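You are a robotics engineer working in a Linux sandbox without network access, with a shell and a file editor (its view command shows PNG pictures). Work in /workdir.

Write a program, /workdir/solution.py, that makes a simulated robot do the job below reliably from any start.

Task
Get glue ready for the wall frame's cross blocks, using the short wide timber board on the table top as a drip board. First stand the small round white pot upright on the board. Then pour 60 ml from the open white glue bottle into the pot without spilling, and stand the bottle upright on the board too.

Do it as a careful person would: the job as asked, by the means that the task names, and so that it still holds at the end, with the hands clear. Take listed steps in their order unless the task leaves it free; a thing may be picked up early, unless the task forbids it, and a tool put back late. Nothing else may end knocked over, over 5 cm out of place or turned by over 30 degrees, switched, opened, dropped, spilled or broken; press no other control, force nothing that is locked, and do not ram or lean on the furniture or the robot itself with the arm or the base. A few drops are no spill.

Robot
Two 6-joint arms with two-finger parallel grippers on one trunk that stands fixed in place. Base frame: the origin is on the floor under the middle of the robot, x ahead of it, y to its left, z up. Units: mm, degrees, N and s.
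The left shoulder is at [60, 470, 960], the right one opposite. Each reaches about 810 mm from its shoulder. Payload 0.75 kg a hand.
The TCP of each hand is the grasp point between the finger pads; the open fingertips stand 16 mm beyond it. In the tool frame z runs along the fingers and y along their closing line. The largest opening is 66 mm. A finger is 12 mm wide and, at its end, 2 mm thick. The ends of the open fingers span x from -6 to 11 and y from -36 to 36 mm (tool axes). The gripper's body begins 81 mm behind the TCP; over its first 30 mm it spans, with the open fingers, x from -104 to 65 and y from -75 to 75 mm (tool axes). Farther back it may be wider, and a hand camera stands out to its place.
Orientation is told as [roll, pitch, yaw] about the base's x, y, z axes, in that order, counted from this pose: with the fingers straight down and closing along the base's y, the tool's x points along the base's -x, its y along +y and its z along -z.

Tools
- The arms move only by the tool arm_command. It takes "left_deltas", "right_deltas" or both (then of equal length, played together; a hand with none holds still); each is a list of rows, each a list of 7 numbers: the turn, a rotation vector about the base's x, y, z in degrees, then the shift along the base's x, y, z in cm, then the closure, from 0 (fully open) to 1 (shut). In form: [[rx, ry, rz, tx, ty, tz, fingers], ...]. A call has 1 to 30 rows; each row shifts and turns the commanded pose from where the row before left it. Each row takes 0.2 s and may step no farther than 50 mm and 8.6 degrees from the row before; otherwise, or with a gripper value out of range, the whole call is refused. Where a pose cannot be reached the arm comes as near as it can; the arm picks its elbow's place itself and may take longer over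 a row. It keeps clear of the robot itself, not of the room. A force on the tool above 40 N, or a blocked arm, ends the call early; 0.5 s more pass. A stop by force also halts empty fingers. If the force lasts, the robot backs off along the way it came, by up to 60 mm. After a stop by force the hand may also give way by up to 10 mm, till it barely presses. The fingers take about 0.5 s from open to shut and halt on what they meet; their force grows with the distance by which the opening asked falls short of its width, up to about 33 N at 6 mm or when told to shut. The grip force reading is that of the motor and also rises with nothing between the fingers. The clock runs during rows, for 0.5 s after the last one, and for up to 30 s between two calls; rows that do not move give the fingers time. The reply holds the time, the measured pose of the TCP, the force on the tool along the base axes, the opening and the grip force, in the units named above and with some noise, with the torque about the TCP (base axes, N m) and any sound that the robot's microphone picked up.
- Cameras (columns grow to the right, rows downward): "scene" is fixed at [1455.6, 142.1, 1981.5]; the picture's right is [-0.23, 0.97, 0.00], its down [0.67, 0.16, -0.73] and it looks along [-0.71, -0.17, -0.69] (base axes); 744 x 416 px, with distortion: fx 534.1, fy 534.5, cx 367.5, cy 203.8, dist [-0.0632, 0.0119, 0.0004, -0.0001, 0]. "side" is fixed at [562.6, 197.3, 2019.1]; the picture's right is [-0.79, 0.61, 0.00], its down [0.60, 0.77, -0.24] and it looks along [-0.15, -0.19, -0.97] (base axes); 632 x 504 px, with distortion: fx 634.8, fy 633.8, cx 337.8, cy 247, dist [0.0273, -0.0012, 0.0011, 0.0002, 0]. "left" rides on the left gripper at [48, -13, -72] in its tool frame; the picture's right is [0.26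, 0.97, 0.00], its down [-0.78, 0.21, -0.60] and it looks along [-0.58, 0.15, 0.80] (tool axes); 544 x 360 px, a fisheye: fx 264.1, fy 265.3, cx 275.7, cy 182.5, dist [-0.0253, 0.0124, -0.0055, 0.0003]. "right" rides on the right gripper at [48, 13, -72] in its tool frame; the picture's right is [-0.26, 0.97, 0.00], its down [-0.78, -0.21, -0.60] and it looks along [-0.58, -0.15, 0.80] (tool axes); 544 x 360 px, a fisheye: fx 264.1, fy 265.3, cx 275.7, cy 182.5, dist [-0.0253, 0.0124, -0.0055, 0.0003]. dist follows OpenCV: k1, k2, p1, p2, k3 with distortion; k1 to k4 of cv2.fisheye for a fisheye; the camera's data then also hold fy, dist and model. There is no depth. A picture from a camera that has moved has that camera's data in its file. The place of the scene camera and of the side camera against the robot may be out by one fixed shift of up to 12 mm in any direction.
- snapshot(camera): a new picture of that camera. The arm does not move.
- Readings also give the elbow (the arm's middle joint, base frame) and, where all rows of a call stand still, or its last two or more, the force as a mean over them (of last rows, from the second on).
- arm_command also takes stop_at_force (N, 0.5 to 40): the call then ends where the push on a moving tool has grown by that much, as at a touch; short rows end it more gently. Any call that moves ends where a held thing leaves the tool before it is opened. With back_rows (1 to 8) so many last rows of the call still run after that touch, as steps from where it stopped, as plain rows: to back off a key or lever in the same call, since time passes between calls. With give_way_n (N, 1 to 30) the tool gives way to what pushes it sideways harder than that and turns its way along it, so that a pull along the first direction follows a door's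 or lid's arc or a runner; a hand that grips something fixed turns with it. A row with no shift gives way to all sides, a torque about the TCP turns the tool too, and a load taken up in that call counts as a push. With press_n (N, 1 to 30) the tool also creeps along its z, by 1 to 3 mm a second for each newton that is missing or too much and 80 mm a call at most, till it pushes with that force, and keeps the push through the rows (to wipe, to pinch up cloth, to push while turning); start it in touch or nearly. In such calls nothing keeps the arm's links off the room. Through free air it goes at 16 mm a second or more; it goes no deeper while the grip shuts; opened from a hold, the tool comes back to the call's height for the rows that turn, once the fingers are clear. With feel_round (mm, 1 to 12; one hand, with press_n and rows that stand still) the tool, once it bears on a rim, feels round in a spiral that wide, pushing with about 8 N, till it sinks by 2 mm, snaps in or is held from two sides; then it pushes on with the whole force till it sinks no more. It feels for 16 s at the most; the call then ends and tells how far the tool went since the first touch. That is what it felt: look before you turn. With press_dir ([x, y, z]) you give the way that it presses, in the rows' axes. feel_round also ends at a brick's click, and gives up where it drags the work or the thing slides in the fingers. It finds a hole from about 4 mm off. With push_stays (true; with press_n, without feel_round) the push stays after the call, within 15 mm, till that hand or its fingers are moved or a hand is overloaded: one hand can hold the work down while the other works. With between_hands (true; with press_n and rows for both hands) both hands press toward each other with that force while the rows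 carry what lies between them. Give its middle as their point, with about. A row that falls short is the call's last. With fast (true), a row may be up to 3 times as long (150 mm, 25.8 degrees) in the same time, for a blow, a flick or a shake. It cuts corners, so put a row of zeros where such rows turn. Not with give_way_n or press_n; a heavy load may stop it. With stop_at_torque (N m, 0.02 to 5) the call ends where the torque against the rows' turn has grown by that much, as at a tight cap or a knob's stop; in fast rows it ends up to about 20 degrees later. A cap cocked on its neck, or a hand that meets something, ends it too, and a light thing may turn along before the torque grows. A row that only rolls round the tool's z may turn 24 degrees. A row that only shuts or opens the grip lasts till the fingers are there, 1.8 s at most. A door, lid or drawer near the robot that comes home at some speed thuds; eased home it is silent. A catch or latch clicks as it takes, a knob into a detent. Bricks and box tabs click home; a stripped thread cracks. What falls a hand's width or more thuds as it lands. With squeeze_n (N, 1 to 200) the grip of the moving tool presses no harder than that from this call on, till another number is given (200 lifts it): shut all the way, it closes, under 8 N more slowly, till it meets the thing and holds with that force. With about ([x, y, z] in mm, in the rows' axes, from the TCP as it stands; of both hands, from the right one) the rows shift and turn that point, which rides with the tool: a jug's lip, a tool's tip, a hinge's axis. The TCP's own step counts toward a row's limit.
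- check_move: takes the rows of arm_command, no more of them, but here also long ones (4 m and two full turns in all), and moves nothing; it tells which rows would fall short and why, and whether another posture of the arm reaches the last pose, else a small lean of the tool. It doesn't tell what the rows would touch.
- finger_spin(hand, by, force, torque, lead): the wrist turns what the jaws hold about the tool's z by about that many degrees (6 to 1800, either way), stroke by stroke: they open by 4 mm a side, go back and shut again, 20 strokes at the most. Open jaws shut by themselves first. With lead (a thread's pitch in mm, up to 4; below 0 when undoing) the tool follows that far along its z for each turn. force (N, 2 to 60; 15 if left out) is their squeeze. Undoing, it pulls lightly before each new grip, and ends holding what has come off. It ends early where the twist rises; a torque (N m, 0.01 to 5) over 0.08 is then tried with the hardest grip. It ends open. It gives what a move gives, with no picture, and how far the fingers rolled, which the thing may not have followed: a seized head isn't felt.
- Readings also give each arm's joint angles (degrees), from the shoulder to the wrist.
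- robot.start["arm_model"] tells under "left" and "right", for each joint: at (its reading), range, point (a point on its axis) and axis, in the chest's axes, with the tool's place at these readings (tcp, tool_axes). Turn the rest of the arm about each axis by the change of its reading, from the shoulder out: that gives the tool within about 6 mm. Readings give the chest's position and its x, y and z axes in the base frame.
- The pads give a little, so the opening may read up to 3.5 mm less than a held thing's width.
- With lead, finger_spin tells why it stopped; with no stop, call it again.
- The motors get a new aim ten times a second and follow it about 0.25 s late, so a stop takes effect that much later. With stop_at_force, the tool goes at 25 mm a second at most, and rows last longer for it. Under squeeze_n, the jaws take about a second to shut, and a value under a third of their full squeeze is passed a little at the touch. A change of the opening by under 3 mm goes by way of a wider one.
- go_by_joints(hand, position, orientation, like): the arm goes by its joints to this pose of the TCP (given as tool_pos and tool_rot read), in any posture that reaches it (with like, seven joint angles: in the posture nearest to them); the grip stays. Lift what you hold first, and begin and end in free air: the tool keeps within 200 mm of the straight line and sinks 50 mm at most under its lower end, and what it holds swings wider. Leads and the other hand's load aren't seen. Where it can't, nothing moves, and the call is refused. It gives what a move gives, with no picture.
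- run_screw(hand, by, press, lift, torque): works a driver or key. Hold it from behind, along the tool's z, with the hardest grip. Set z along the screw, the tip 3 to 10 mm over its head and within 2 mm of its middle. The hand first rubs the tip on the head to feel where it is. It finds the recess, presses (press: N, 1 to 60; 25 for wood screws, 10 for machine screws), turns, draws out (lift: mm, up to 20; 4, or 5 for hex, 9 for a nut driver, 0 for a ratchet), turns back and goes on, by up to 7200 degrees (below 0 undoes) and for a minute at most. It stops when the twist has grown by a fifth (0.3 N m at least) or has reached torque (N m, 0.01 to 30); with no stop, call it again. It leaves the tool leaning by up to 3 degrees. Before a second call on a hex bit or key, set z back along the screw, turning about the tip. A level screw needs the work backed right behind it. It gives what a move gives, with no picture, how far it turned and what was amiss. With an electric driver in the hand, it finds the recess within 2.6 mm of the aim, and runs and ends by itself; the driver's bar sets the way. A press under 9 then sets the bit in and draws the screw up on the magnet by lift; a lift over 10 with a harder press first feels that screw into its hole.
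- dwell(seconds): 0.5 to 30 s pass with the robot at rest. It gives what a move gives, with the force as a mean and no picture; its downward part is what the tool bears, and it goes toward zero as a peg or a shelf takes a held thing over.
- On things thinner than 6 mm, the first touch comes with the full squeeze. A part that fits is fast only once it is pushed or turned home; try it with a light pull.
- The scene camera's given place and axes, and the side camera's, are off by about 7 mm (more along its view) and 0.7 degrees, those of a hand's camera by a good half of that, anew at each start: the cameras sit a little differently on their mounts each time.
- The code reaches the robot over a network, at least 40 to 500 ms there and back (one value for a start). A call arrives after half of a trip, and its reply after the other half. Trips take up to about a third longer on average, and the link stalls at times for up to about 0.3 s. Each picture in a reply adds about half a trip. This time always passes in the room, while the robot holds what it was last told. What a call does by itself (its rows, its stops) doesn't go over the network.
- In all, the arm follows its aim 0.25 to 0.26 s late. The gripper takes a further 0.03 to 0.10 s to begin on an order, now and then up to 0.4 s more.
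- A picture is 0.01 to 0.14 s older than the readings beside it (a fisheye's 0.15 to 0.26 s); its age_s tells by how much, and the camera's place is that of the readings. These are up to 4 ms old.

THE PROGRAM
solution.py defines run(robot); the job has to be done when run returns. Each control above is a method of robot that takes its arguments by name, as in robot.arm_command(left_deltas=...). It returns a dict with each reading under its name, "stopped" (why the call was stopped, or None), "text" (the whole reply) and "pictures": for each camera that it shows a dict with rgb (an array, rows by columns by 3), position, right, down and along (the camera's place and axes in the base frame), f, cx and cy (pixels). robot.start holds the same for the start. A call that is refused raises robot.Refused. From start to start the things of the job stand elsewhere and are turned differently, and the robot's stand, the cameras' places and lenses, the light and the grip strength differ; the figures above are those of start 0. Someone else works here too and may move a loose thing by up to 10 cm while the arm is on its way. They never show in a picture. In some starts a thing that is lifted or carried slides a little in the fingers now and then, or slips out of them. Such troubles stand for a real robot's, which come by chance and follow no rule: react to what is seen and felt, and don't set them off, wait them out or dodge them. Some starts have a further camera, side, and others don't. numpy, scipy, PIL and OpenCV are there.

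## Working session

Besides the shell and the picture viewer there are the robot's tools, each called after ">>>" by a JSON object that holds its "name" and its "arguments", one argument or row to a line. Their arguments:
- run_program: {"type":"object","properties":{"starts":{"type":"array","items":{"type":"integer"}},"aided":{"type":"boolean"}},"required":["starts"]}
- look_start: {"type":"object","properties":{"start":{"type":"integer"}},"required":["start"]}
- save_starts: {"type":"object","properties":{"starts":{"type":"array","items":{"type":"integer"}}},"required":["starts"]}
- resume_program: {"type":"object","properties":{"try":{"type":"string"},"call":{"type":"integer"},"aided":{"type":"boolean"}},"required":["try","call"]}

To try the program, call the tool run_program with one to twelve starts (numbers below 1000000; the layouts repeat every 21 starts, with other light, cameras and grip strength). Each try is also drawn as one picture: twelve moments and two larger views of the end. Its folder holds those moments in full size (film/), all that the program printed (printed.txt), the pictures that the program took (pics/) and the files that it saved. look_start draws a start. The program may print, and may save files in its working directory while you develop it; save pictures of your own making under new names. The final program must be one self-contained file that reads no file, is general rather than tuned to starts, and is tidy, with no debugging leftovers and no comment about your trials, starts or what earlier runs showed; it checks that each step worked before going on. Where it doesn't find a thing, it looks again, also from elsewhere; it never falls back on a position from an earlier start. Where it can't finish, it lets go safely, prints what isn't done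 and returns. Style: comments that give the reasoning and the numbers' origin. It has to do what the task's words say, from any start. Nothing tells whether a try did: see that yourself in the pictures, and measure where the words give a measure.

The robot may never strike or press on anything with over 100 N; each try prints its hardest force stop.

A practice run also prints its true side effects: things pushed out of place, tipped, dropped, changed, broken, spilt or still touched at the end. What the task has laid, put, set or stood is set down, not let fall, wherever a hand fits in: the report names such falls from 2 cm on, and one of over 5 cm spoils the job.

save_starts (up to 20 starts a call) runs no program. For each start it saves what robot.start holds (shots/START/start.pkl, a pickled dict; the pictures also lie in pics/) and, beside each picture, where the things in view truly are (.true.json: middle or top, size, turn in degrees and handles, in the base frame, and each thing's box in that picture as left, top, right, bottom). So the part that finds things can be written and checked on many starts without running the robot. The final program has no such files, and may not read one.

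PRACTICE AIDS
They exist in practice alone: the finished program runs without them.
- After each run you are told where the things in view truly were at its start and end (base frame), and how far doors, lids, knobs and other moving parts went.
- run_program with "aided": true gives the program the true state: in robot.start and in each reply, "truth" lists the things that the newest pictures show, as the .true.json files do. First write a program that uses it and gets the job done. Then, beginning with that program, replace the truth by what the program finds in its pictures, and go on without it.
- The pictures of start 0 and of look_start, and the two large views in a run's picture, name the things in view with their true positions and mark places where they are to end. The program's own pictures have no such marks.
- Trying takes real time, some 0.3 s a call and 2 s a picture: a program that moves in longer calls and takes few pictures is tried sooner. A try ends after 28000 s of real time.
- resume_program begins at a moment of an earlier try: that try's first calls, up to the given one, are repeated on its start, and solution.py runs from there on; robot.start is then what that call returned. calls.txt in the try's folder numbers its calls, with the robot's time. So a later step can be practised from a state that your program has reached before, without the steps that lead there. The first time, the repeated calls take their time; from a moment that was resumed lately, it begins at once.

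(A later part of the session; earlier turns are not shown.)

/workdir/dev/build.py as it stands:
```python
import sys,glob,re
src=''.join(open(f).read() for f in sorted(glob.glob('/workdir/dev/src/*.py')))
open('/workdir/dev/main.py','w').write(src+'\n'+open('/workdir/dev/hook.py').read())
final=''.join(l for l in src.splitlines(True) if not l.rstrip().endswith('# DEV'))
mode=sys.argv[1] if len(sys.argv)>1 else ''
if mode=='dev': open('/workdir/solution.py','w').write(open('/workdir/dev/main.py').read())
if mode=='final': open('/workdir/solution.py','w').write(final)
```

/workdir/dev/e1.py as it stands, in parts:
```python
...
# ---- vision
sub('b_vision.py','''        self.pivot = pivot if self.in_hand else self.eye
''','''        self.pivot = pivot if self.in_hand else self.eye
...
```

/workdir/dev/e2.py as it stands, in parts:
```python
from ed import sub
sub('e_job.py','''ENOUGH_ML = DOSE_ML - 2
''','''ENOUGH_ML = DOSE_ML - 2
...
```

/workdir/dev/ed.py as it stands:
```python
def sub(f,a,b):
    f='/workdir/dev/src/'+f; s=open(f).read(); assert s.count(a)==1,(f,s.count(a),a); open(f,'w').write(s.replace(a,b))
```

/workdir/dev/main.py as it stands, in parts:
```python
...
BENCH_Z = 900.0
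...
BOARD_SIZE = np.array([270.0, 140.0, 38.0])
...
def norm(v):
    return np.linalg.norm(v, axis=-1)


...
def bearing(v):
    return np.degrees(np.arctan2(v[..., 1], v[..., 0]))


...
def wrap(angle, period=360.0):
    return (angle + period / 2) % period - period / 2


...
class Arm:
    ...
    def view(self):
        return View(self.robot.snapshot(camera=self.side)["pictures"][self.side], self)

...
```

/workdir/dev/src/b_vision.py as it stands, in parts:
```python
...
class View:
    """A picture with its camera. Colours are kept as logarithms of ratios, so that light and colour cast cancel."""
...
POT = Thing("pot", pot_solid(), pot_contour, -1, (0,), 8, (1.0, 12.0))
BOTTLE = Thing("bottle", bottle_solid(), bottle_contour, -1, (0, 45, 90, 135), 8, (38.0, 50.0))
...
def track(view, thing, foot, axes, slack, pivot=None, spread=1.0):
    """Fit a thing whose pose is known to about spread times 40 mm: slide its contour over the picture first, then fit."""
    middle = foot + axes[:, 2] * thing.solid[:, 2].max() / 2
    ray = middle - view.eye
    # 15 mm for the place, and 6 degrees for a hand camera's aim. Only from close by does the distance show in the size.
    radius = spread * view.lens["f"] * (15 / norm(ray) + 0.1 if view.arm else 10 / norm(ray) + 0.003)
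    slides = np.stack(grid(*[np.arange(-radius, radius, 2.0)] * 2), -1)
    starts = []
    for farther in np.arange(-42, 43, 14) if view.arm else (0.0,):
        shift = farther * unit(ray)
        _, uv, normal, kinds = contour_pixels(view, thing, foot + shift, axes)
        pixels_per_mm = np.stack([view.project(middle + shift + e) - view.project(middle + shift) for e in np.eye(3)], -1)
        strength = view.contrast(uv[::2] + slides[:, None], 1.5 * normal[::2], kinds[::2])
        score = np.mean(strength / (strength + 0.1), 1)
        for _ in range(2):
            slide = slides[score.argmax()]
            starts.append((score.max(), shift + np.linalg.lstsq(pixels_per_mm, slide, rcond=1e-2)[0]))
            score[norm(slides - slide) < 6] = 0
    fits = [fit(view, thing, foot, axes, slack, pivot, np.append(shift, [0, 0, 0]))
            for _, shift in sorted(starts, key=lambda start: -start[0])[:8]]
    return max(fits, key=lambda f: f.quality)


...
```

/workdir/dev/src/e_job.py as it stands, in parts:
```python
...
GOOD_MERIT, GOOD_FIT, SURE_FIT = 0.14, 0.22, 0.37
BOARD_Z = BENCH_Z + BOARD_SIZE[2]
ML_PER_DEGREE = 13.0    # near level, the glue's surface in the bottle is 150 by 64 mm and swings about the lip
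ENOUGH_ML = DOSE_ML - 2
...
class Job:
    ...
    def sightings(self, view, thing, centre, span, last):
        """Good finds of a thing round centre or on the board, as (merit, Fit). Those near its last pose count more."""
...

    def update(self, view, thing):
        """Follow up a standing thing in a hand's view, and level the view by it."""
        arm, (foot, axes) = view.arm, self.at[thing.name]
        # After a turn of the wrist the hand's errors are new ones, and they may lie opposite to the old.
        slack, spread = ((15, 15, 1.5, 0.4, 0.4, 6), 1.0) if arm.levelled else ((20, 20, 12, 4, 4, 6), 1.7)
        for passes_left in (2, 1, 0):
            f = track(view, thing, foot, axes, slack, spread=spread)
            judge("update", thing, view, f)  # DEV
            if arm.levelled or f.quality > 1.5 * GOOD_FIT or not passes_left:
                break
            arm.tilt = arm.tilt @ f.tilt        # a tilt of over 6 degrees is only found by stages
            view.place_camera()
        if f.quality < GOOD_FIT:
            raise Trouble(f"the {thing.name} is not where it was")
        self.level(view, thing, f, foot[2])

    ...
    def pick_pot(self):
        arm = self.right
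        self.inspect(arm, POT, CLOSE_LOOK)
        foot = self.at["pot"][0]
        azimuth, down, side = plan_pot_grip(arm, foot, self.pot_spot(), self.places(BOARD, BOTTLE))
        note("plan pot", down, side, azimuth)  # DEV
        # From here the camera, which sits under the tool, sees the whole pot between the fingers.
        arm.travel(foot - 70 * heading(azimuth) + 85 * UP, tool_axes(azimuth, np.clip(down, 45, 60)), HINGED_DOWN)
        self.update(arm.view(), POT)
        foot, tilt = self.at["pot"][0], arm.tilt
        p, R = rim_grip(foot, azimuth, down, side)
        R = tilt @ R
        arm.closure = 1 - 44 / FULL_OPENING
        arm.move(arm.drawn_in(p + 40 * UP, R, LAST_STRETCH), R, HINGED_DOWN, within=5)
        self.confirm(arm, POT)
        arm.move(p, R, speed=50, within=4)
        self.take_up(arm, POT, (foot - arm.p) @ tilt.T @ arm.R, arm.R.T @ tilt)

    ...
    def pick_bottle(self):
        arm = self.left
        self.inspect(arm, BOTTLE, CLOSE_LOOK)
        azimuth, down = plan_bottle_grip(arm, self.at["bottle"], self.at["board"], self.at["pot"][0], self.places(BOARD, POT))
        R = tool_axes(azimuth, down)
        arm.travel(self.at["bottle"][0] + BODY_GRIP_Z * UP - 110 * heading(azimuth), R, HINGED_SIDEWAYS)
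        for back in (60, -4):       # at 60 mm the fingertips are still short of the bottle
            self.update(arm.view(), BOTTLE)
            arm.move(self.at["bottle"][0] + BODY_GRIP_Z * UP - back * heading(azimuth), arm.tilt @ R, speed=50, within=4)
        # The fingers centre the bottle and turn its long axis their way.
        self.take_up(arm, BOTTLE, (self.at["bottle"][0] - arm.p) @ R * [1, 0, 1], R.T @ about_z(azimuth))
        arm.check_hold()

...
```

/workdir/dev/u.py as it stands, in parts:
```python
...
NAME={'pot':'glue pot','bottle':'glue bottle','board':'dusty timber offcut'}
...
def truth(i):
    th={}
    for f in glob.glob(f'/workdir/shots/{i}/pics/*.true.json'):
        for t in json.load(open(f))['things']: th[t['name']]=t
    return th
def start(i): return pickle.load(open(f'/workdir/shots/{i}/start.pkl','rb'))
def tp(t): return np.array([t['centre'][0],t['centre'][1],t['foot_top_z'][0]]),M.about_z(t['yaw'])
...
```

View /workdir/dev/v.png

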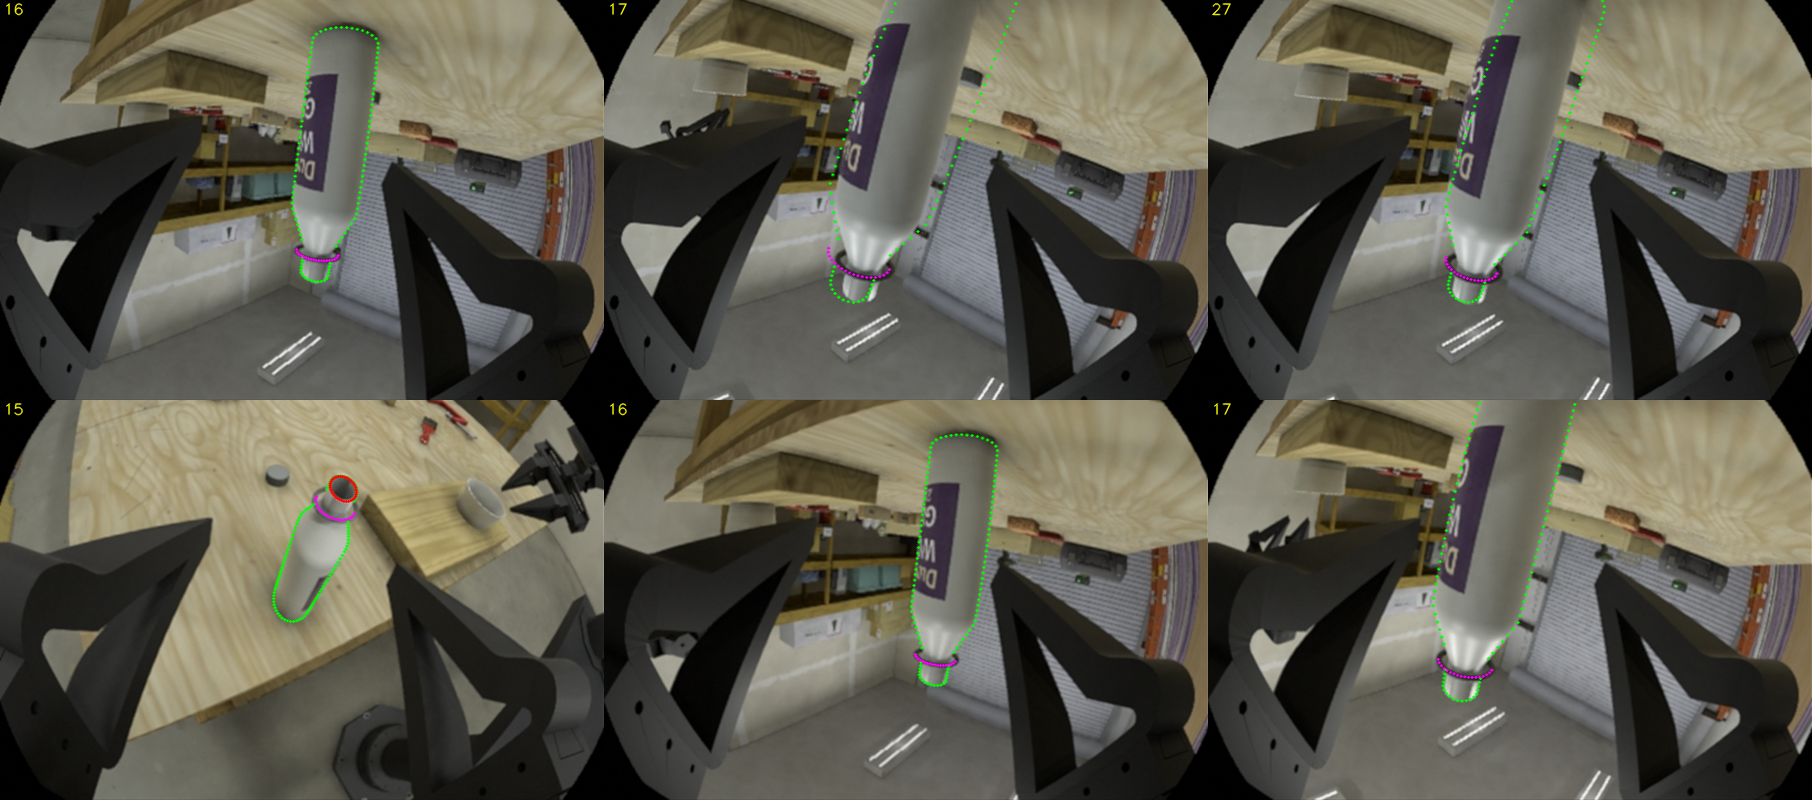

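```bash
cd /workdir/dev; python3 - <<'E'
from ed import sub
sub('e_job.py','''        # After a turn of the wrist the hand's errors are new ones, and they may lie opposite to the old.
        slack, spread = ((15, 15, 1.5, 0.4, 0.4, 6), 1.0) if arm.levelled else ((20, 20, 12, 4, 4, 6), 1.7)
''','''        slack = (15, 15, 1.5, 0.4, 0.4, 6) if arm.levelled else (15, 15, 10, 4, 4, 6)
''')
sub('e_job.py','def update(self, view, thing):','def update(self, view, thing, spread=1.0):')
sub('e_job.py','''        self.update(arm.view(), POT)
        foot, tilt''','''        self.update(arm.view(), POT, TURNED_OVER)
        foot, tilt''')
sub('e_job.py','''        for back in (60, -4):       # at 60 mm the fingertips are still short of the bottle
            self.update(arm.view(), BOTTLE)
''','''        # At 60 mm the fingertips are still short of the bottle. So short a move adds little error, and a wide search
        # could take the room's edges for the bottle's.
        for spread, back in ((TURNED_OVER, 60), (0.5, -4)):
            self.update(arm.view(), BOTTLE, spread)
''')
sub('e_job.py','''BOARD_Z = BENCH_Z + BOARD_SIZE[2]
''','''TURNED_OVER = 1.7       # spread of a search after the wrist has turned over, which can reverse the hand's errors
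BOARD_Z = BENCH_Z + BOARD_SIZE[2]
''')
sub('b_vision.py','for farther in np.arange(-42, 43, 14) if view.arm else (0.0,):','for farther in min(spread, 1) * np.arange(-42, 43, 14) if view.arm else (0.0,):')
E
python3 build.py; cat > k3.py <<'E'
# collar readings with the new model, standing fits in fixed cameras
from u import *
import os
M.note=lambda *a:None
class Rb: pass
for i in range(int(sys.argv[1]),40,2):
    rb=Rb(); rb.start=start(i); th=truth(i); j=M.Job(rb); j.right.held=j.left.held=True
    views=[M.View(rb.start['pictures'][c]) for c in j.cameras]; o=[]
    j.at['board']=tp(th[NAME['board']]); j.at['pot']=tp(th[NAME['pot']])
    for v in views:
        f=j.sightings(v,M.BOTTLE,np.array([580.,0,0]),(288,624),None); t=tp(th[NAME['bottle']])
        o.append([('%.2f'%m,int(M.norm(x.foot-t[0])),int(M.wrap(M.bearing(x.axes[:,0])-M.bearing(t[1][:,0]),180.))) for m,x in f])
    print(i,o,flush=True)
E
export OMP_NUM_THREADS=1; time (python3 k3.py 0 > r1.txt & python3 k3.py 1 > r2.txt; wait); cat r1.txt r2.txt | sort -n
```

```text
0 [[('0.29', 9, 2), ('0.29', 9, 2)], [('0.37', 8, 0)]]
1 [[('0.16', 8, 10)], [('0.33', 12, 0)]]
2 [[('0.38', 3, 0), ('0.38', 3, 0)], [('0.35', 5, 0)]]
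3 [[('0.34', 17, -2), ('0.33', 16, -2), ('0.20', 42, -18)], [('0.41', 17, -1)]]
4 [[('0.32', 39, -19), ('0.31', 39, -16), ('0.19', 398, 53)], [('0.29', 13, 5)]]
5 [[('0.29', 14, 0)], [('0.35', 17, -1)]]
6 [[('0.27', 11, 2)], [('0.40', 9, 0)]]
7 [[('0.23', 9, 6)], [('0.34', 6, 0)]]
8 [[('0.30', 14, -14)], [('0.30', 12, 0)]]
9 [[('0.26', 17, -1)], [('0.31', 15, 0)]]
10 [[('0.31', 26, 3), ('0.30', 25, 5)], [('0.36', 14, -1)]]
11 [[('0.32', 18, -6)], [('0.33', 3, -1)]]
12 [[('0.35', 5, -12)], [('0.40', 9, 2)]]
13 [[('0.31', 14, 3)], [('0.36', 13, 1)]]
14 [[('0.35', 9, -7), ('0.35', 10, -4)], [('0.49', 2, 0)]]
15 [[('0.25', 12, 0)], [('0.44', 8, 1)]]
16 [[('0.25', 32, -3)], [('0.28', 16, 0)]]
17 [[('0.24', 6, -2)], [('0.33', 1, -1)]]
18 [[('0.28', 18, -12)], [('0.31', 9, 1)]]
19 [[('0.48', 10, 2), ('0.48', 10, 2)], [('0.36', 8, 13)]]
20 [[('0.32', 9, -12)], [('0.29', 6, -2)]]
21 [[('0.28', 12, 2)], [('0.35', 6, 0)]]
22 [[('0.14', 5, -10)], [('0.38', 11, -1)]]
23 [[('0.29', 19, -30)], [('0.40', 5, 0)]]
24 [[('0.32', 9, 3)], [('0.37', 10, 0)]]
25 [[('0.31', 20, 11), ('0.31', 22, 16)], [('0.33', 7, 0)]]
26 [[('0.31', 11, 10)], [('0.42', 18, 0)]]
27 [[('0.26', 19, -19)], [('0.32', 18, 2)]]
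28 [[('0.26', 14, -2)], [('0.37', 5, 1)]]
29 [[('0.30', 7, -18)], [('0.32', 15, 0)]]
30 [[('0.23', 11, 1), ('0.23', 11, 2)], [('0.32', 14, -2)]]
31 [[('0.32', 35, 13)], [('0.31', 7, -1)]]
32 [[('0.30', 14, -9)], [('0.36', 18, 0)]]
33 [[('0.32', 21, 3), ('0.32', 20, 1), ('0.32', 22, 2)], [('0.38', 4, 0)]]
34 [[('0.33', 17, -1), ('0.33', 17, -1)], [('0.43', 2, 0)]]
35 [[('0.33', 41, 13)], [('0.31', 5, 0)]]
36 [[('0.24', 16, -2)], [('0.35', 6, 1)]]
37 [[('0.22', 17, 4)], [('0.29', 3, -1)]]
38 [[('0.30', 10, 3)], [('0.33', 10, -1)]]
39 [[('0.25', 14, 4)], [('0.40', 5, 0)]]
real	1m6.207s
user	1m59.655s
sys	0m4.640s
```

```bash
cd /workdir/dev && ls && wc -l src/*.py && cat build.py && ls ../runs | tail -5
```

```text
__pycache__
build.py
cal.py
d1.py
draw.py
e1.py
e10.py
e11.py
e12.py
e13.py
e2.py
e3.py
e4.py
e5.py
e6.py
e7.py
e8.py
e9.py
ed.py
f1.py
fake.py
g1.py
g2.pkl
g2.py
g3.py
g4.py
h1.py
h10.py
h11.py
h11_0.pkl
h11_1.pkl
h12.py
h2.py
h3.py
h4.py
h5.py
h5_0.pkl
h5_1.pkl
h6.py
h7.py
h7_anch_0.pkl
h7_anch_1.pkl
h7_one_0.pkl
h7_one_1.pkl
h7_rel_0.pkl
h7_rel_1.pkl
h8.py
h9.py
h9_0.pkl
h9_1.pkl
hook.py
inhand.py
k1.py
k1.txt
k2.py
k3.py
lagstat.py
lay.py
lib.py
list.py
m0.png
m1.png
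m2.png
m2.py
m3.png
main.py
main_old.py
mb.png
mont.py
ms.png
mv.py
mv2.py
n.sh
o1.py
o2.py
o3.py
o4.py
o5.py
o6.py
own.py
p1.py
pours.pkl
pp.sh
r1.txt
r2.txt
reach.py
reg.py
reg2.py
s1.py
s1.txt
sh.py
showlog.py
sink.py
sink2.py
src
src_bak3
src_bak4
src_bak5
src_bak6
t.py
t2.py
t3.py
t4.py
t5.py
tr.py
u.py
v.png
v2.png
vision.py
w.png
z.py
  108 src/a_head.py
  373 src/b_vision.py
  303 src/c_arm.py
  182 src/d_plan.py
  479 src/e_job.py
 1445 total
import sys,glob,re
src=''.join(open(f).read() for f in sorted(glob.glob('/workdir/dev/src/*.py')))
open('/workdir/dev/main.py','w').write(src+'\n'+open('/workdir/dev/hook.py').read())
final=''.join(l for l in src.splitlines(True) if not l.rstrip().endswith('# DEV'))
mode=sys.argv[1] if len(sys.argv)>1 else ''
if mode=='dev': open('/workdir/solution.py','w').write(open('/workdir/dev/main.py').read())
if mode=='final': open('/workdir/solution.py','w').write(final)
026_start43
026_start45
026_start48
026_start53
026_start57
```

```bash
cd /workdir/dev && cat src/a_head.py src/b_vision.py
```

```text
"""Stand the pot on the drip board, pour 60 ml of glue into it, stand the bottle beside it.

The fixed cameras tell roughly where things are; the hand cameras then fit each thing's outline from close by.
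The right hand carries the pot by its rim and afterwards holds its camera over it, while the left hand tips the
bottle in small steps until the glue's edge on the pot's wall shows 60 ml.

Lengths are in mm, angles in degrees. A pose is a pair (point, rotation matrix) in the base frame.
"""
import itertools
import math
from collections import namedtuple

import cv2
import numpy as np
from scipy.spatial.transform import Rotation

UP = np.array([0.0, 0.0, 1.0])
FLAT = np.array([1.0, 1.0, 0.0])
BENCH_Z = 900.0
DOSE_ML = 60.0

# Sizes of the things, measured in close pictures of them.
BOARD_SIZE = np.array([270.0, 140.0, 38.0])
POT_HEIGHT, POT_RIM, POT_FOOT, POT_WALL = 45.0, 42.0, 36.2, 1.4
POT_FLOOR, POT_FLOOR_RADIUS = 2.0, 33.4     # inside
BOTTLE_HALF = np.array([32.0, 22.5])        # half axes of the oval body
NECK_HALF = np.array([14.3, 10.3])          # half axes of the oval neck
SHOULDER_Z, NECK_Z, MOUTH_Z = 118.0, 148.0, 168.0
COLLAR_RADIUS, COLLAR_Z = 15.5, 151.0       # the round dark collar under the thread
# The two edges that bound the last 36 mm of an open finger as its hand's camera sees it, in the tool's frame.
FINGER_OUTLINE = np.array([[14.6, 54.0, -20.0], [8.8, 34.0, 16.0], [-1.2, 33.0, 16.0], [-12.7, 36.0, -20.0]])


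class Trouble(Exception):
    """A step did not work; it may be tried again."""


# ---------------------------------------------------------------- geometry

def norm(v):
    return np.linalg.norm(v, axis=-1)


def unit(v):
    return v / norm(v)[..., None]


def turn(rotvec):
    """Rotation matrix of a rotation vector, or a stack of them."""
    rotvec = np.asarray(rotvec, float)
    return Rotation.from_rotvec(rotvec.reshape(-1, 3), degrees=True).as_matrix().reshape(rotvec.shape + (3,))


def turn_of(R):
    return Rotation.from_matrix(R).as_rotvec(degrees=True)


def turn_between(a, b):
    """Rotation vector of the least turn from one unit vector to another."""
    axis = np.cross(a, b)
    return np.degrees(np.arctan2(norm(axis), a @ b)) * axis / (norm(axis) + 1e-9)


def about_z(angle):
    return turn(np.multiply.outer(angle, UP))


def about_y(angle):
    return turn(np.multiply.outer(angle, [0.0, 1.0, 0.0]))


def bearing(v):
    return np.degrees(np.arctan2(v[..., 1], v[..., 0]))


def heading(azimuth):
    return about_z(azimuth)[..., 0]


def wrap(angle, period=360.0):
    return (angle + period / 2) % period - period / 2


def lean(axis):
    """Angle of a unit vector from the vertical."""
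    return np.degrees(np.arccos(np.clip(axis[..., 2], -1.0, 1.0)))


def tool_axes(azimuth, down, roll=0.0):
    """Fingers toward azimuth and so many degrees under level; at roll 0 they close level, camera underneath."""
    return about_z(azimuth) @ about_y(np.add(down, 90.0)) @ about_z(roll)


def azimuth_of(R):
    """The way that a tool faces, from its closing line: that also holds with the fingers straight down."""
    return bearing(R[:, 1]) - 90


def over(value, limit, scale):
    """Cost that is nil up to a limit and reaches 1 at limit + scale; a negative scale makes it a lower limit."""
    return np.maximum((value - limit) / scale, 0.0) ** 2


def grid(*axes):
    """Every combination of the given values, as one flat array per axis."""
    return [a.ravel().astype(float) for a in np.meshgrid(*axes, indexing="ij")]


# ---------------------------------------------------------------- pictures

# Kinds of contour: the thing is paler or yellower than what lies behind it, any step, a thin bright or dark line.
PALE, YELLOW, STEP, BRIGHT_LINE, DARK_LINE = range(5)


class View:
    """A picture with its camera. Colours are kept as logarithms of ratios, so that light and colour cast cancel."""

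    def __init__(self, picture, arm=None):
        self.lens, self.arm = picture, arm
        self.place_camera()
        self.size = np.array(picture["rgb"].shape[1::-1])
        # Adding 6 grey levels keeps the grain of dark parts from blowing up in the ratios.
        r, g, b = cv2.split(cv2.GaussianBlur(picture["rgb"].astype(np.float32), (0, 0), 0.6) + 6.0)
        grey = (r + g + b) / 3
        self.layers = np.log(np.dstack([grey, (r + g) / (2 * b), r / g]))
        self.smooth = cv2.GaussianBlur(self.layers, (0, 0), 0.8)
        # The robot is nearly black. Wide black patches and their borders tell nothing about the things.
        dark = (grey < 0.36 * np.percentile(grey, 90)).astype(np.uint8)
        dark = cv2.morphologyEx(dark, cv2.MORPH_OPEN, np.ones((6, 6), np.uint8))
        self.free = 1.0 - cv2.dilate(dark, np.ones((7, 7), np.uint8)).astype(np.float32)
        # The purple label's border runs just inside the bottle's outline and is four times as strong, so it is damped.
        purple = (self.smooth[..., 2] - self.smooth[..., 1] > 0.12).astype(np.float32)
        self.gain = self.free * (1 - 0.85 * cv2.dilate(purple, np.ones((3, 3), np.uint8)))
        # The bench's grain stays within 0.07 of its mean hue, and the board lies 0.13 to 0.22 over it. Cut to the span
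        # between the two, the hue shows neither the grain nor the bench's own edge.
        bench = self.project(np.stack(grid(np.arange(520, 900, 15), np.arange(-500, 500, 15), [BENCH_Z]), -1))
        hues = np.append(self.sample(self.smooth, bench)[self.seen(bench) > 0.5, 1], 0.2)
        self.timber = np.clip(self.layers[..., 1] - float(np.median(hues)), 0.02, 0.17)

    def place_camera(self):
        """The camera's pose as given, with what is known of its hand's error taken out. A hand tilts about its TCP."""
        self.pivot = self.eye = np.array(self.lens["position"], float)
        self.axes = np.array([self.lens["right"], self.lens["down"], self.lens["along"]], float)
        if self.arm:
            self.pivot, self.axes = self.arm.p, self.axes @ self.arm.tilt
            self.eye = self.pivot + (self.eye + self.arm.R @ self.arm.mount + self.arm.error - self.pivot) @ self.arm.tilt

    def project(self, points):
        x, y, z = np.moveaxis((points - self.eye) @ self.axes.T, -1, 0)
        lens, k = self.lens, self.lens["dist"]
        if lens["model"] == "fisheye":
            r = np.hypot(x, y) + 1e-9
            t = np.minimum(np.arctan2(r, z), 1.5)
            scale = t * (1 + t**2 * (k[0] + t**2 * (k[1] + t**2 * (k[2] + t**2 * k[3])))) / r
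            u, v = x * scale, y * scale
        else:
            x, y = x / np.maximum(z, 1.0), y / np.maximum(z, 1.0)
            r2 = np.minimum(x * x + y * y, 2.0)
            scale = 1 + r2 * (k[0] + r2 * (k[1] + r2 * k[4]))
            u = x * scale + 2 * k[2] * x * y + k[3] * (r2 + 2 * x * x)
            v = y * scale + k[2] * (r2 + 2 * y * y) + 2 * k[3] * x * y
        return np.stack([lens["cx"] + lens["f"] * u, lens["cy"] + lens["fy"] * v], -1)

    @staticmethod
    def sample(image, uv):
        rows = uv.reshape(len(uv), -1, 2).astype(np.float32)
        values = cv2.remap(image, rows, None, cv2.INTER_LINEAR, borderMode=cv2.BORDER_REPLICATE)
        return values.reshape(uv.shape[:-1] + image.shape[2:])

    def within(self, uv):
        return np.all((uv > 2) & (uv < self.size - 3), -1)

    def seen(self, uv):
        return self.sample(self.free, uv) * self.within(uv)

    def contrast(self, uv, normal, kinds):
        """Strength of the given kind of contour at each pixel; the normals point out of the thing."""
        step = self.sample(self.layers, uv + normal) - self.sample(self.layers, uv - normal)
        light, yellow, red = np.moveaxis(step, -1, 0)
        # Shadows change the light but not the colour, so light counts for less.
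        strength = np.where(kinds == PALE, yellow + 0.15 * np.abs(light), np.sqrt(0.3 * light**2 + yellow**2 + 2 * red**2))
        if np.any(kinds == YELLOW):
            timber = self.sample(self.timber, uv - normal) - self.sample(self.timber, uv + normal)
            strength = np.where(kinds == YELLOW, timber * (1.5 + np.minimum(np.abs(light), 0.5)), strength)
        if np.any(kinds >= BRIGHT_LINE):
            here, a, b = (self.sample(self.layers, uv + k * normal)[..., 0] for k in (0, 2, -2))
            line = np.where(kinds == BRIGHT_LINE, 1, -1) * (here - (a + b) / 2) - 0.25 * np.abs(a - b)
            strength = np.where(kinds >= BRIGHT_LINE, line, strength)
        return np.maximum(strength, 0.0) * self.sample(self.gain, uv) * self.within(uv)


# ---------------------------------------------------------------- the things' outlines

def oval(half_axes, z, count=64):
    t = np.arange(count) * 2 * np.pi / count
    return np.column_stack([np.stack([np.cos(t), np.sin(t)], -1) * half_axes, np.full(count, z)])


class Sight:
    """Outlines of convex solids as seen from an eye; everything is in the thing's own frame."""

    def __init__(self, eye, middle):
        along = unit(middle - eye)
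        right = unit(np.cross(along, [0.01, 0.02, 1.0]))
        self.eye, self.axes = eye, np.array([right, np.cross(along, right), along])

    def flat(self, points):
        d = (points - self.eye) @ self.axes.T
        return (1000 * d[:, :2] / np.maximum(d[:, 2:], 1.0)).astype(np.float32)

    def outline(self, solid, count):
        """Evenly spaced points round the silhouette, and their tangents."""
        uv = self.flat(solid)
        order = cv2.convexHull(uv, returnPoints=False)[:, 0]
        order = np.append(order, order[0])
        run = np.append(0, np.cumsum(norm(np.diff(uv[order], axis=0))))
        at = (np.arange(count) + 0.5) * run[-1] / count
        i = np.searchsorted(run, at) - 1
        edge = solid[order[i + 1]] - solid[order[i]]
        return solid[order[i]] + ((at - run[i]) / (run[i + 1] - run[i]))[:, None] * edge, unit(edge)

    def beside(self, points, solid):
        """Which points lie outside the silhouette of a solid."""
        hull = cv2.convexHull(self.flat(solid))
        return np.array([cv2.pointPolygonTest(hull, (float(u), float(v)), False) < 0 for u, v in self.flat(points)])


def joined(*parts):
    """One contour (points, tangents, kinds) from parts given as (outline, which points to keep, kind)."""
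    pieces = [(points[keep], tangents[keep], np.full(len(points), kind)[keep]) for (points, tangents), keep, kind in parts]
    return [np.concatenate(column) for column in zip(*pieces)]


def pot_solid():
    return np.vstack([oval(POT_RIM, POT_HEIGHT), oval(POT_FOOT, 0.0)])


def bottle_solid():
    return np.vstack([oval(BOTTLE_HALF, 0.0), oval(BOTTLE_HALF, SHOULDER_Z), oval(NECK_HALF, NECK_Z)])


def board_solid():
    return np.array(list(itertools.product((-0.5, 0.5), (-0.5, 0.5), (0.0, 1.0)))) * BOARD_SIZE


def pot_contour(eye):
    sight = Sight(eye, UP * POT_HEIGHT / 2)
    whole = sight.outline(pot_solid(), 72)
    rim = sight.outline(oval(POT_RIM - POT_WALL / 2, POT_HEIGHT), 72)
    # The outer wall takes the wood's colour by reflection, so only the top is reliably paler than the wood.
    top = whole[0][:, 2] > POT_HEIGHT - 1
    near = rim[0] @ (unit(eye) * FLAT) > 5
    return joined((whole, top, PALE), (whole, ~top, STEP), (rim, near, BRIGHT_LINE))


def bottle_contour(eye):
    sight = Sight(eye, UP * MOUTH_Z / 2)
    body, neck = bottle_solid(), np.vstack([oval(NECK_HALF, NECK_Z), oval(NECK_HALF, MOUTH_Z)])
    collar = oval(COLLAR_RADIUS, COLLAR_Z)
    wide, narrow, band = sight.outline(body, 100), sight.outline(neck, 36), sight.outline(collar, 36)
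    parts = [(wide, sight.beside(wide[0], np.vstack([neck, collar])), STEP),
             (narrow, sight.beside(narrow[0], np.vstack([body, collar])), STEP),
             (band, band[0] @ (eye * FLAT) > 0, DARK_LINE)]
    if eye[2] > MOUTH_Z + 20:
        parts.append((sight.outline(oval(NECK_HALF - 0.5, MOUTH_Z), 36), slice(None), BRIGHT_LINE))
    return joined(*parts)


def tipped_bottle_contour(eye):
    """Seen into its mouth, the bottle is a nest of rings. Only the true outline has the wood's hue behind it."""
    points, tangents, kinds = bottle_contour(eye)
    return points, tangents, np.where(kinds == STEP, PALE, kinds)


def board_contour(eye):
    sight, solid = Sight(eye, UP * BOARD_SIZE[2] / 2), board_solid()
    whole, top = sight.outline(solid, 100), sight.outline(solid[1::2], 100)
    inner = ~sight.beside(top[0] * [1.03, 1.05, 1.0], solid)
    return joined((whole, slice(None), YELLOW), (top, inner, STEP))


# hue: 1 if yellower than the bench, -1 if paler. yaws, pitch: steps of the search, fine enough for fit() to take over.
# grip_widths: what the opening reads with the thing in the fingers.
Thing = namedtuple("Thing", "name solid contour hue yaws pitch grip_widths")
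POT = Thing("pot", pot_solid(), pot_contour, -1, (0,), 8, (1.0, 12.0))
BOTTLE = Thing("bottle", bottle_solid(), bottle_contour, -1, (0, 45, 90, 135), 8, (38.0, 50.0))
TIPPED_BOTTLE = BOTTLE._replace(contour=tipped_bottle_contour)
BOARD = Thing("board", board_solid(), board_contour, 1, tuple(range(0, 180, 10)), 16, None)

# foot, axes: the thing's pose. tilt: the turn about the view's pivot by which it appears displaced.
# quality: the share of its contour that lies on a clear edge.
Fit = namedtuple("Fit", "foot axes tilt quality")


# ---------------------------------------------------------------- finding the things

def contour_pixels(view, thing, foot, axes):
    """The contour of a thing at a pose: its points in the thing's frame, pixels, outward normals and kinds."""
    points, tangents, kinds = thing.contour((view.eye - foot) @ axes)
    uv = view.project(foot + points @ axes.T)
    along = unit(view.project(foot + (points + 0.5 * tangents) @ axes.T) - uv + 1e-9)
    return points, uv, along[:, ::-1] * [1, -1], kinds


def nearest_edges(view, uv, normal, kinds, reach):
    """For each contour pixel, how far along its normal the likeliest edge lies, and a weight for that edge."""
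    s = np.arange(-2 * reach - 1, 2 * reach + 1.01, 0.5)
    strength = view.contrast(uv + s[:, None, None] * normal, normal, kinds)
    inner = strength[1:-1]
    # The wood's grain makes steps of up to about 0.06; true contours make 0.1 and more.
    worth = (inner / (inner + 0.12))**2 * np.exp(-0.5 * (s[1:-1, None] / reach)**2)
    worth *= (inner >= strength[:-2]) & (inner >= strength[2:])
    i, j = worth.argmax(0) + 1, np.arange(len(uv))
    a, b, c = strength[i - 1, j], strength[i, j], strength[i + 1, j]
    offset = s[i] + 0.25 * np.clip((a - c) / np.minimum(a - 2 * b + c, -1e-6), -1, 1)
    return offset, (b / (b + 0.06))**2 * (worth.max(0) > 0) * view.seen(uv)


def fit(view, thing, foot, axes, slack, pivot=None, start=None):
    """Fit a thing's contour to the picture, by robust least squares over a shrinking reach.

    The unknowns are its shift (x, y, z), a tilt (about x, y) about the pivot, and a turn about its own axis.
    slack holds their expected sizes, start a first guess of them.
    """
    pivot = view.pivot if pivot is None else pivot
    slack = np.array(slack, float)
    x = np.zeros(6) if start is None else np.array(start, float)

    def apparent(x):
        tilt = turn([x[3], x[4], 0.0])
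        return pivot + tilt @ (foot + x[:3] - pivot), tilt @ axes @ about_z(x[5])

    for reach in (4, 3, 3, 2, 2, 1.5, 1, 1, 1):
        points, uv, normal, kinds = contour_pixels(view, thing, *apparent(x))
        offset, weight = nearest_edges(view, uv, normal, kinds, reach)
        nudged = (apparent(x + dx) for dx in 0.05 * np.eye(6))
        J = np.stack([np.sum((view.project(p + points @ R.T) - uv) * normal, -1) / 0.05 for p, R in nudged], -1)
        step = np.zeros(6)
        for _ in range(4):
            w = weight / (reach**2 + 4 * (offset - J @ step)**2)
            step = np.linalg.solve(J.T @ (J * w[:, None]) + np.diag(slack**-2), J.T @ (w * offset) - x / slack**2)
        x += step
    # A contour that is mostly hidden must not pass on the strength of the little that shows.
    quality = np.sum(weight * np.exp(-0.5 * (offset - J @ step)**2)) / max(view.seen(uv).sum(), 0.6 * len(uv))
    return Fit(foot + x[:3], axes @ about_z(x[5]), turn([x[3], x[4], 0.0]), quality)


def standing_slack(view):
    """A fixed camera's errors go into the thing's place; a hand is read up to 6 degrees and some mm off."""
    return (25, 25, 10, 4, 4, 25) if view.arm else (15, 15, 0.01, 0.01, 0.01, 25)


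def shown(view, found):
    """The pose at which a fitted thing appears in the view."""
    return view.pivot + found.tilt @ (found.foot - view.pivot), found.tilt @ found.axes


def patch_scores(view, thing, feet, axes):
    """How well a patch of the thing's outline and hue stands out (-1 to 1) with its foot at each of feet."""
    eye, middle = (view.eye - feet.mean(0)) @ axes, UP * thing.solid[:, 2].max() / 2
    rim, tangent = Sight(eye, middle).outline(thing.solid, 32)
    out = unit(np.cross(tangent, rim - eye))
    out *= thing.pitch * np.sign(np.sum(out * (rim - middle), -1, keepdims=True))
    uv = view.project(feet[:, None, None] + np.array([rim + out, rim - out, (rim + middle) / 2]) @ axes.T)
    around, *within = np.moveaxis(view.sample(view.smooth, uv), 1, 0)
    steps = [thing.hue * (part - around)[..., 1] for part in within]
    if thing is BOARD:      # a white thing may stand on it
        step = np.where(steps[1] < -0.1, steps[0], np.minimum(*steps)).clip(-0.02)
    else:                   # against the grey floor a white thing differs in light alone
        step = np.minimum(*[step + 0.2 * np.maximum((part - around)[..., 0], 0) for step, part in zip(steps, within)])
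    seen = view.seen(uv).min(1)
    # The things differ from the bench by about 0.2 in hue.
    return np.sum(np.tanh(step / 0.12) * seen, -1) / np.maximum(seen.sum(-1), 0.8 * len(rim))


def track(view, thing, foot, axes, slack, pivot=None, spread=1.0):
    """Fit a thing whose pose is known to about spread times 40 mm: slide its contour over the picture first, then fit."""
    middle = foot + axes[:, 2] * thing.solid[:, 2].max() / 2
    ray = middle - view.eye
    # 15 mm for the place, and 6 degrees for a hand camera's aim. Only from close by does the distance show in the size.
    radius = spread * view.lens["f"] * (15 / norm(ray) + 0.1 if view.arm else 10 / norm(ray) + 0.003)
    slides = np.stack(grid(*[np.arange(-radius, radius, 2.0)] * 2), -1)
    starts = []
    for farther in min(spread, 1) * np.arange(-42, 43, 14) if view.arm else (0.0,):
        shift = farther * unit(ray)
        _, uv, normal, kinds = contour_pixels(view, thing, foot + shift, axes)
        pixels_per_mm = np.stack([view.project(middle + shift + e) - view.project(middle + shift) for e in np.eye(3)], -1)
        strength = view.contrast(uv[::2] + slides[:, None], 1.5 * normal[::2], kinds[::2])
        score = np.mean(strength / (strength + 0.1), 1)
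        for _ in range(2):
            slide = slides[score.argmax()]
            starts.append((score.max(), shift + np.linalg.lstsq(pixels_per_mm, slide, rcond=1e-2)[0]))
            score[norm(slides - slide) < 6] = 0
    fits = [fit(view, thing, foot, axes, slack, pivot, np.append(shift, [0, 0, 0]))
            for _, shift in sorted(starts, key=lambda start: -start[0])[:8]]
    return max(fits, key=lambda f: f.quality)


def search(view, thing, centre, span, guesses=()):
    """The likeliest places of a thing that stands within span (x, y) of centre, as (merit, Fit), best first."""
    cell = 96       # within such a cell the outline hardly changes its shape
    steps = np.arange(0, cell, thing.pitch) - cell / 2
    offsets = np.stack(grid(steps, steps, [0]), -1)
    patches = []
    for x, y in zip(*grid(*(np.arange(cell / 2 - half, half, cell) for half in span))):
        feet = centre + [x, y, 0] + offsets
        for axes in about_z(np.array(thing.yaws, float)):
            scores = patch_scores(view, thing, feet, axes)
            patches.append((scores.max(), feet[scores.argmax()], axes))
    starts = []
    for score, foot, axes in sorted(patches, key=lambda patch: -patch[0]):
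        if score > 0.25 and len(starts) < 4 and all(norm(foot - other) > 40 for other, _ in starts):
            starts.append((foot, axes))
    found, slack = [], standing_slack(view)
    for foot, axes in [*starts, *guesses]:
        best = track(view, thing, foot, axes, slack)
        if thing is not POT and best.quality > 0.15:    # a patch tells little about the oval's yaw, and a long edge slides
            place = best.foot * FLAT + foot * UP
            again = [track(view, thing, place, best.axes @ about_z(a), slack) for a in (thing.yaws if thing is BOTTLE else (0,))]
            best = max([best, *again], key=lambda f: f.quality)
        p, R = shown(view, best)
        found.append((best.quality * patch_scores(view, thing, p[None], R)[0], best))
    return sorted(found, key=lambda entry: -entry[0])


def mount_error(view, p, R):
    """How far a hand's camera sits from its given place, in the tool's frame. The open fingers show that to 2 mm."""
    corners = p + np.vstack([FINGER_OUTLINE, FINGER_OUTLINE[::-1] * [1, -1, 1]]) @ R.T
    along = np.linspace(corners[::2], corners[1::2], 17)
    points = along[:-1].reshape(-1, 3)
    out = unit(np.diff(view.project(along), axis=0)).reshape(-1, 2)[:, ::-1] * [-1, 1]
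    shifts = np.stack(grid(*[np.arange(-13, 14)] * 3), -1)
    uv = view.project(points - (shifts @ R.T)[:, None])
    outside, inside = (view.sample(view.layers, uv + pixels * out)[..., 0] for pixels in (1.8, -1.8))
    score = np.tanh(2 * (outside - inside)).mean(1)
    note("mount", shifts[score.argmax()], score.max())  # DEV
    # The black fingers score 0.75 and more against floor and bench.
    return shifts[score.argmax()] if score.max() > 0.6 else np.zeros(3)


def collar_drop(view, foot, axes):
    """By how much the collar of a held bottle shows too low for this pose, in the holding hand's own view; or None."""
    eye = (view.eye - foot) @ axes
    out = heading(bearing(eye) + np.linspace(-60, 60, 21))
    drops, aside = grid(np.arange(-24, 75), np.arange(-12, 13))
    ring = COLLAR_RADIUS * out + (np.outer(COLLAR_Z - drops, UP) + np.outer(aside, heading(bearing(eye) + 90)))[:, None]
    across = unit(np.cross(np.cross(UP, out), ring - eye))
    # The collar is a dark band about 3 mm wide. It scores 0.65 and more, the label's letters under 0.3.
    here, a, b = (view.sample(view.smooth, view.project(foot + (ring + k * across) @ axes.T))[..., 0] for k in (0, 3, -3))
    dip = np.maximum(np.minimum(a, b) - here, 0)
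    score = np.mean(dip / (dip + 0.3), 1)
    note("collar", drops[score.argmax()], aside[score.argmax()], score.max())  # DEV
    return drops[score.argmax()] if score.max() > 0.45 else None


def pot_inside(z):
    """Radius of the pot's inner wall at a height over its foot."""
    return np.interp(z, [POT_FLOOR, POT_HEIGHT], [POT_FLOOR_RADIUS, POT_RIM - POT_WALL])


def glue_volume(view, foot):
    """Millilitres in the pot that stands at foot, from where the cream glue meets its white far wall."""
    toward = heading(bearing(foot - view.eye) + np.linspace(-60, 60, 41))
    # Each track runs from the middle of the floor to the wall, and up it. Negative heights stand for the floor.
    height = np.arange(-25.0, POT_HEIGHT - 3, 0.25)
    z = np.maximum(height, POT_FLOOR)
    radius = pot_inside(z) + np.minimum(height - POT_FLOOR, 0)
    uv = view.project(foot + toward[:, None] * radius[:, None] + z[:, None] * UP)
    hue = view.sample(view.layers, uv)[..., 1]
    hue -= np.median(hue[:, height > POT_HEIGHT - 10])
    glue = np.percentile(hue, 90)
    if glue < 0.1:          # glue is about 0.25 yellower than the wall
        return 0.0
    # The edge is where the most glue lies below and the least above.
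    edge = np.mean(np.sort(height[np.cumsum(hue - glue / 2, axis=1).argmax(1)])[10:-10]) - 0.6
    if edge < POT_FLOOR:    # a puddle that has not reached the wall: too little to measure
        return 1.0
    low, high = pot_inside(POT_FLOOR), pot_inside(edge)
    return max(math.pi * (edge - POT_FLOOR) * (low**2 + low * high + high**2) / 3000, 1.0)
```

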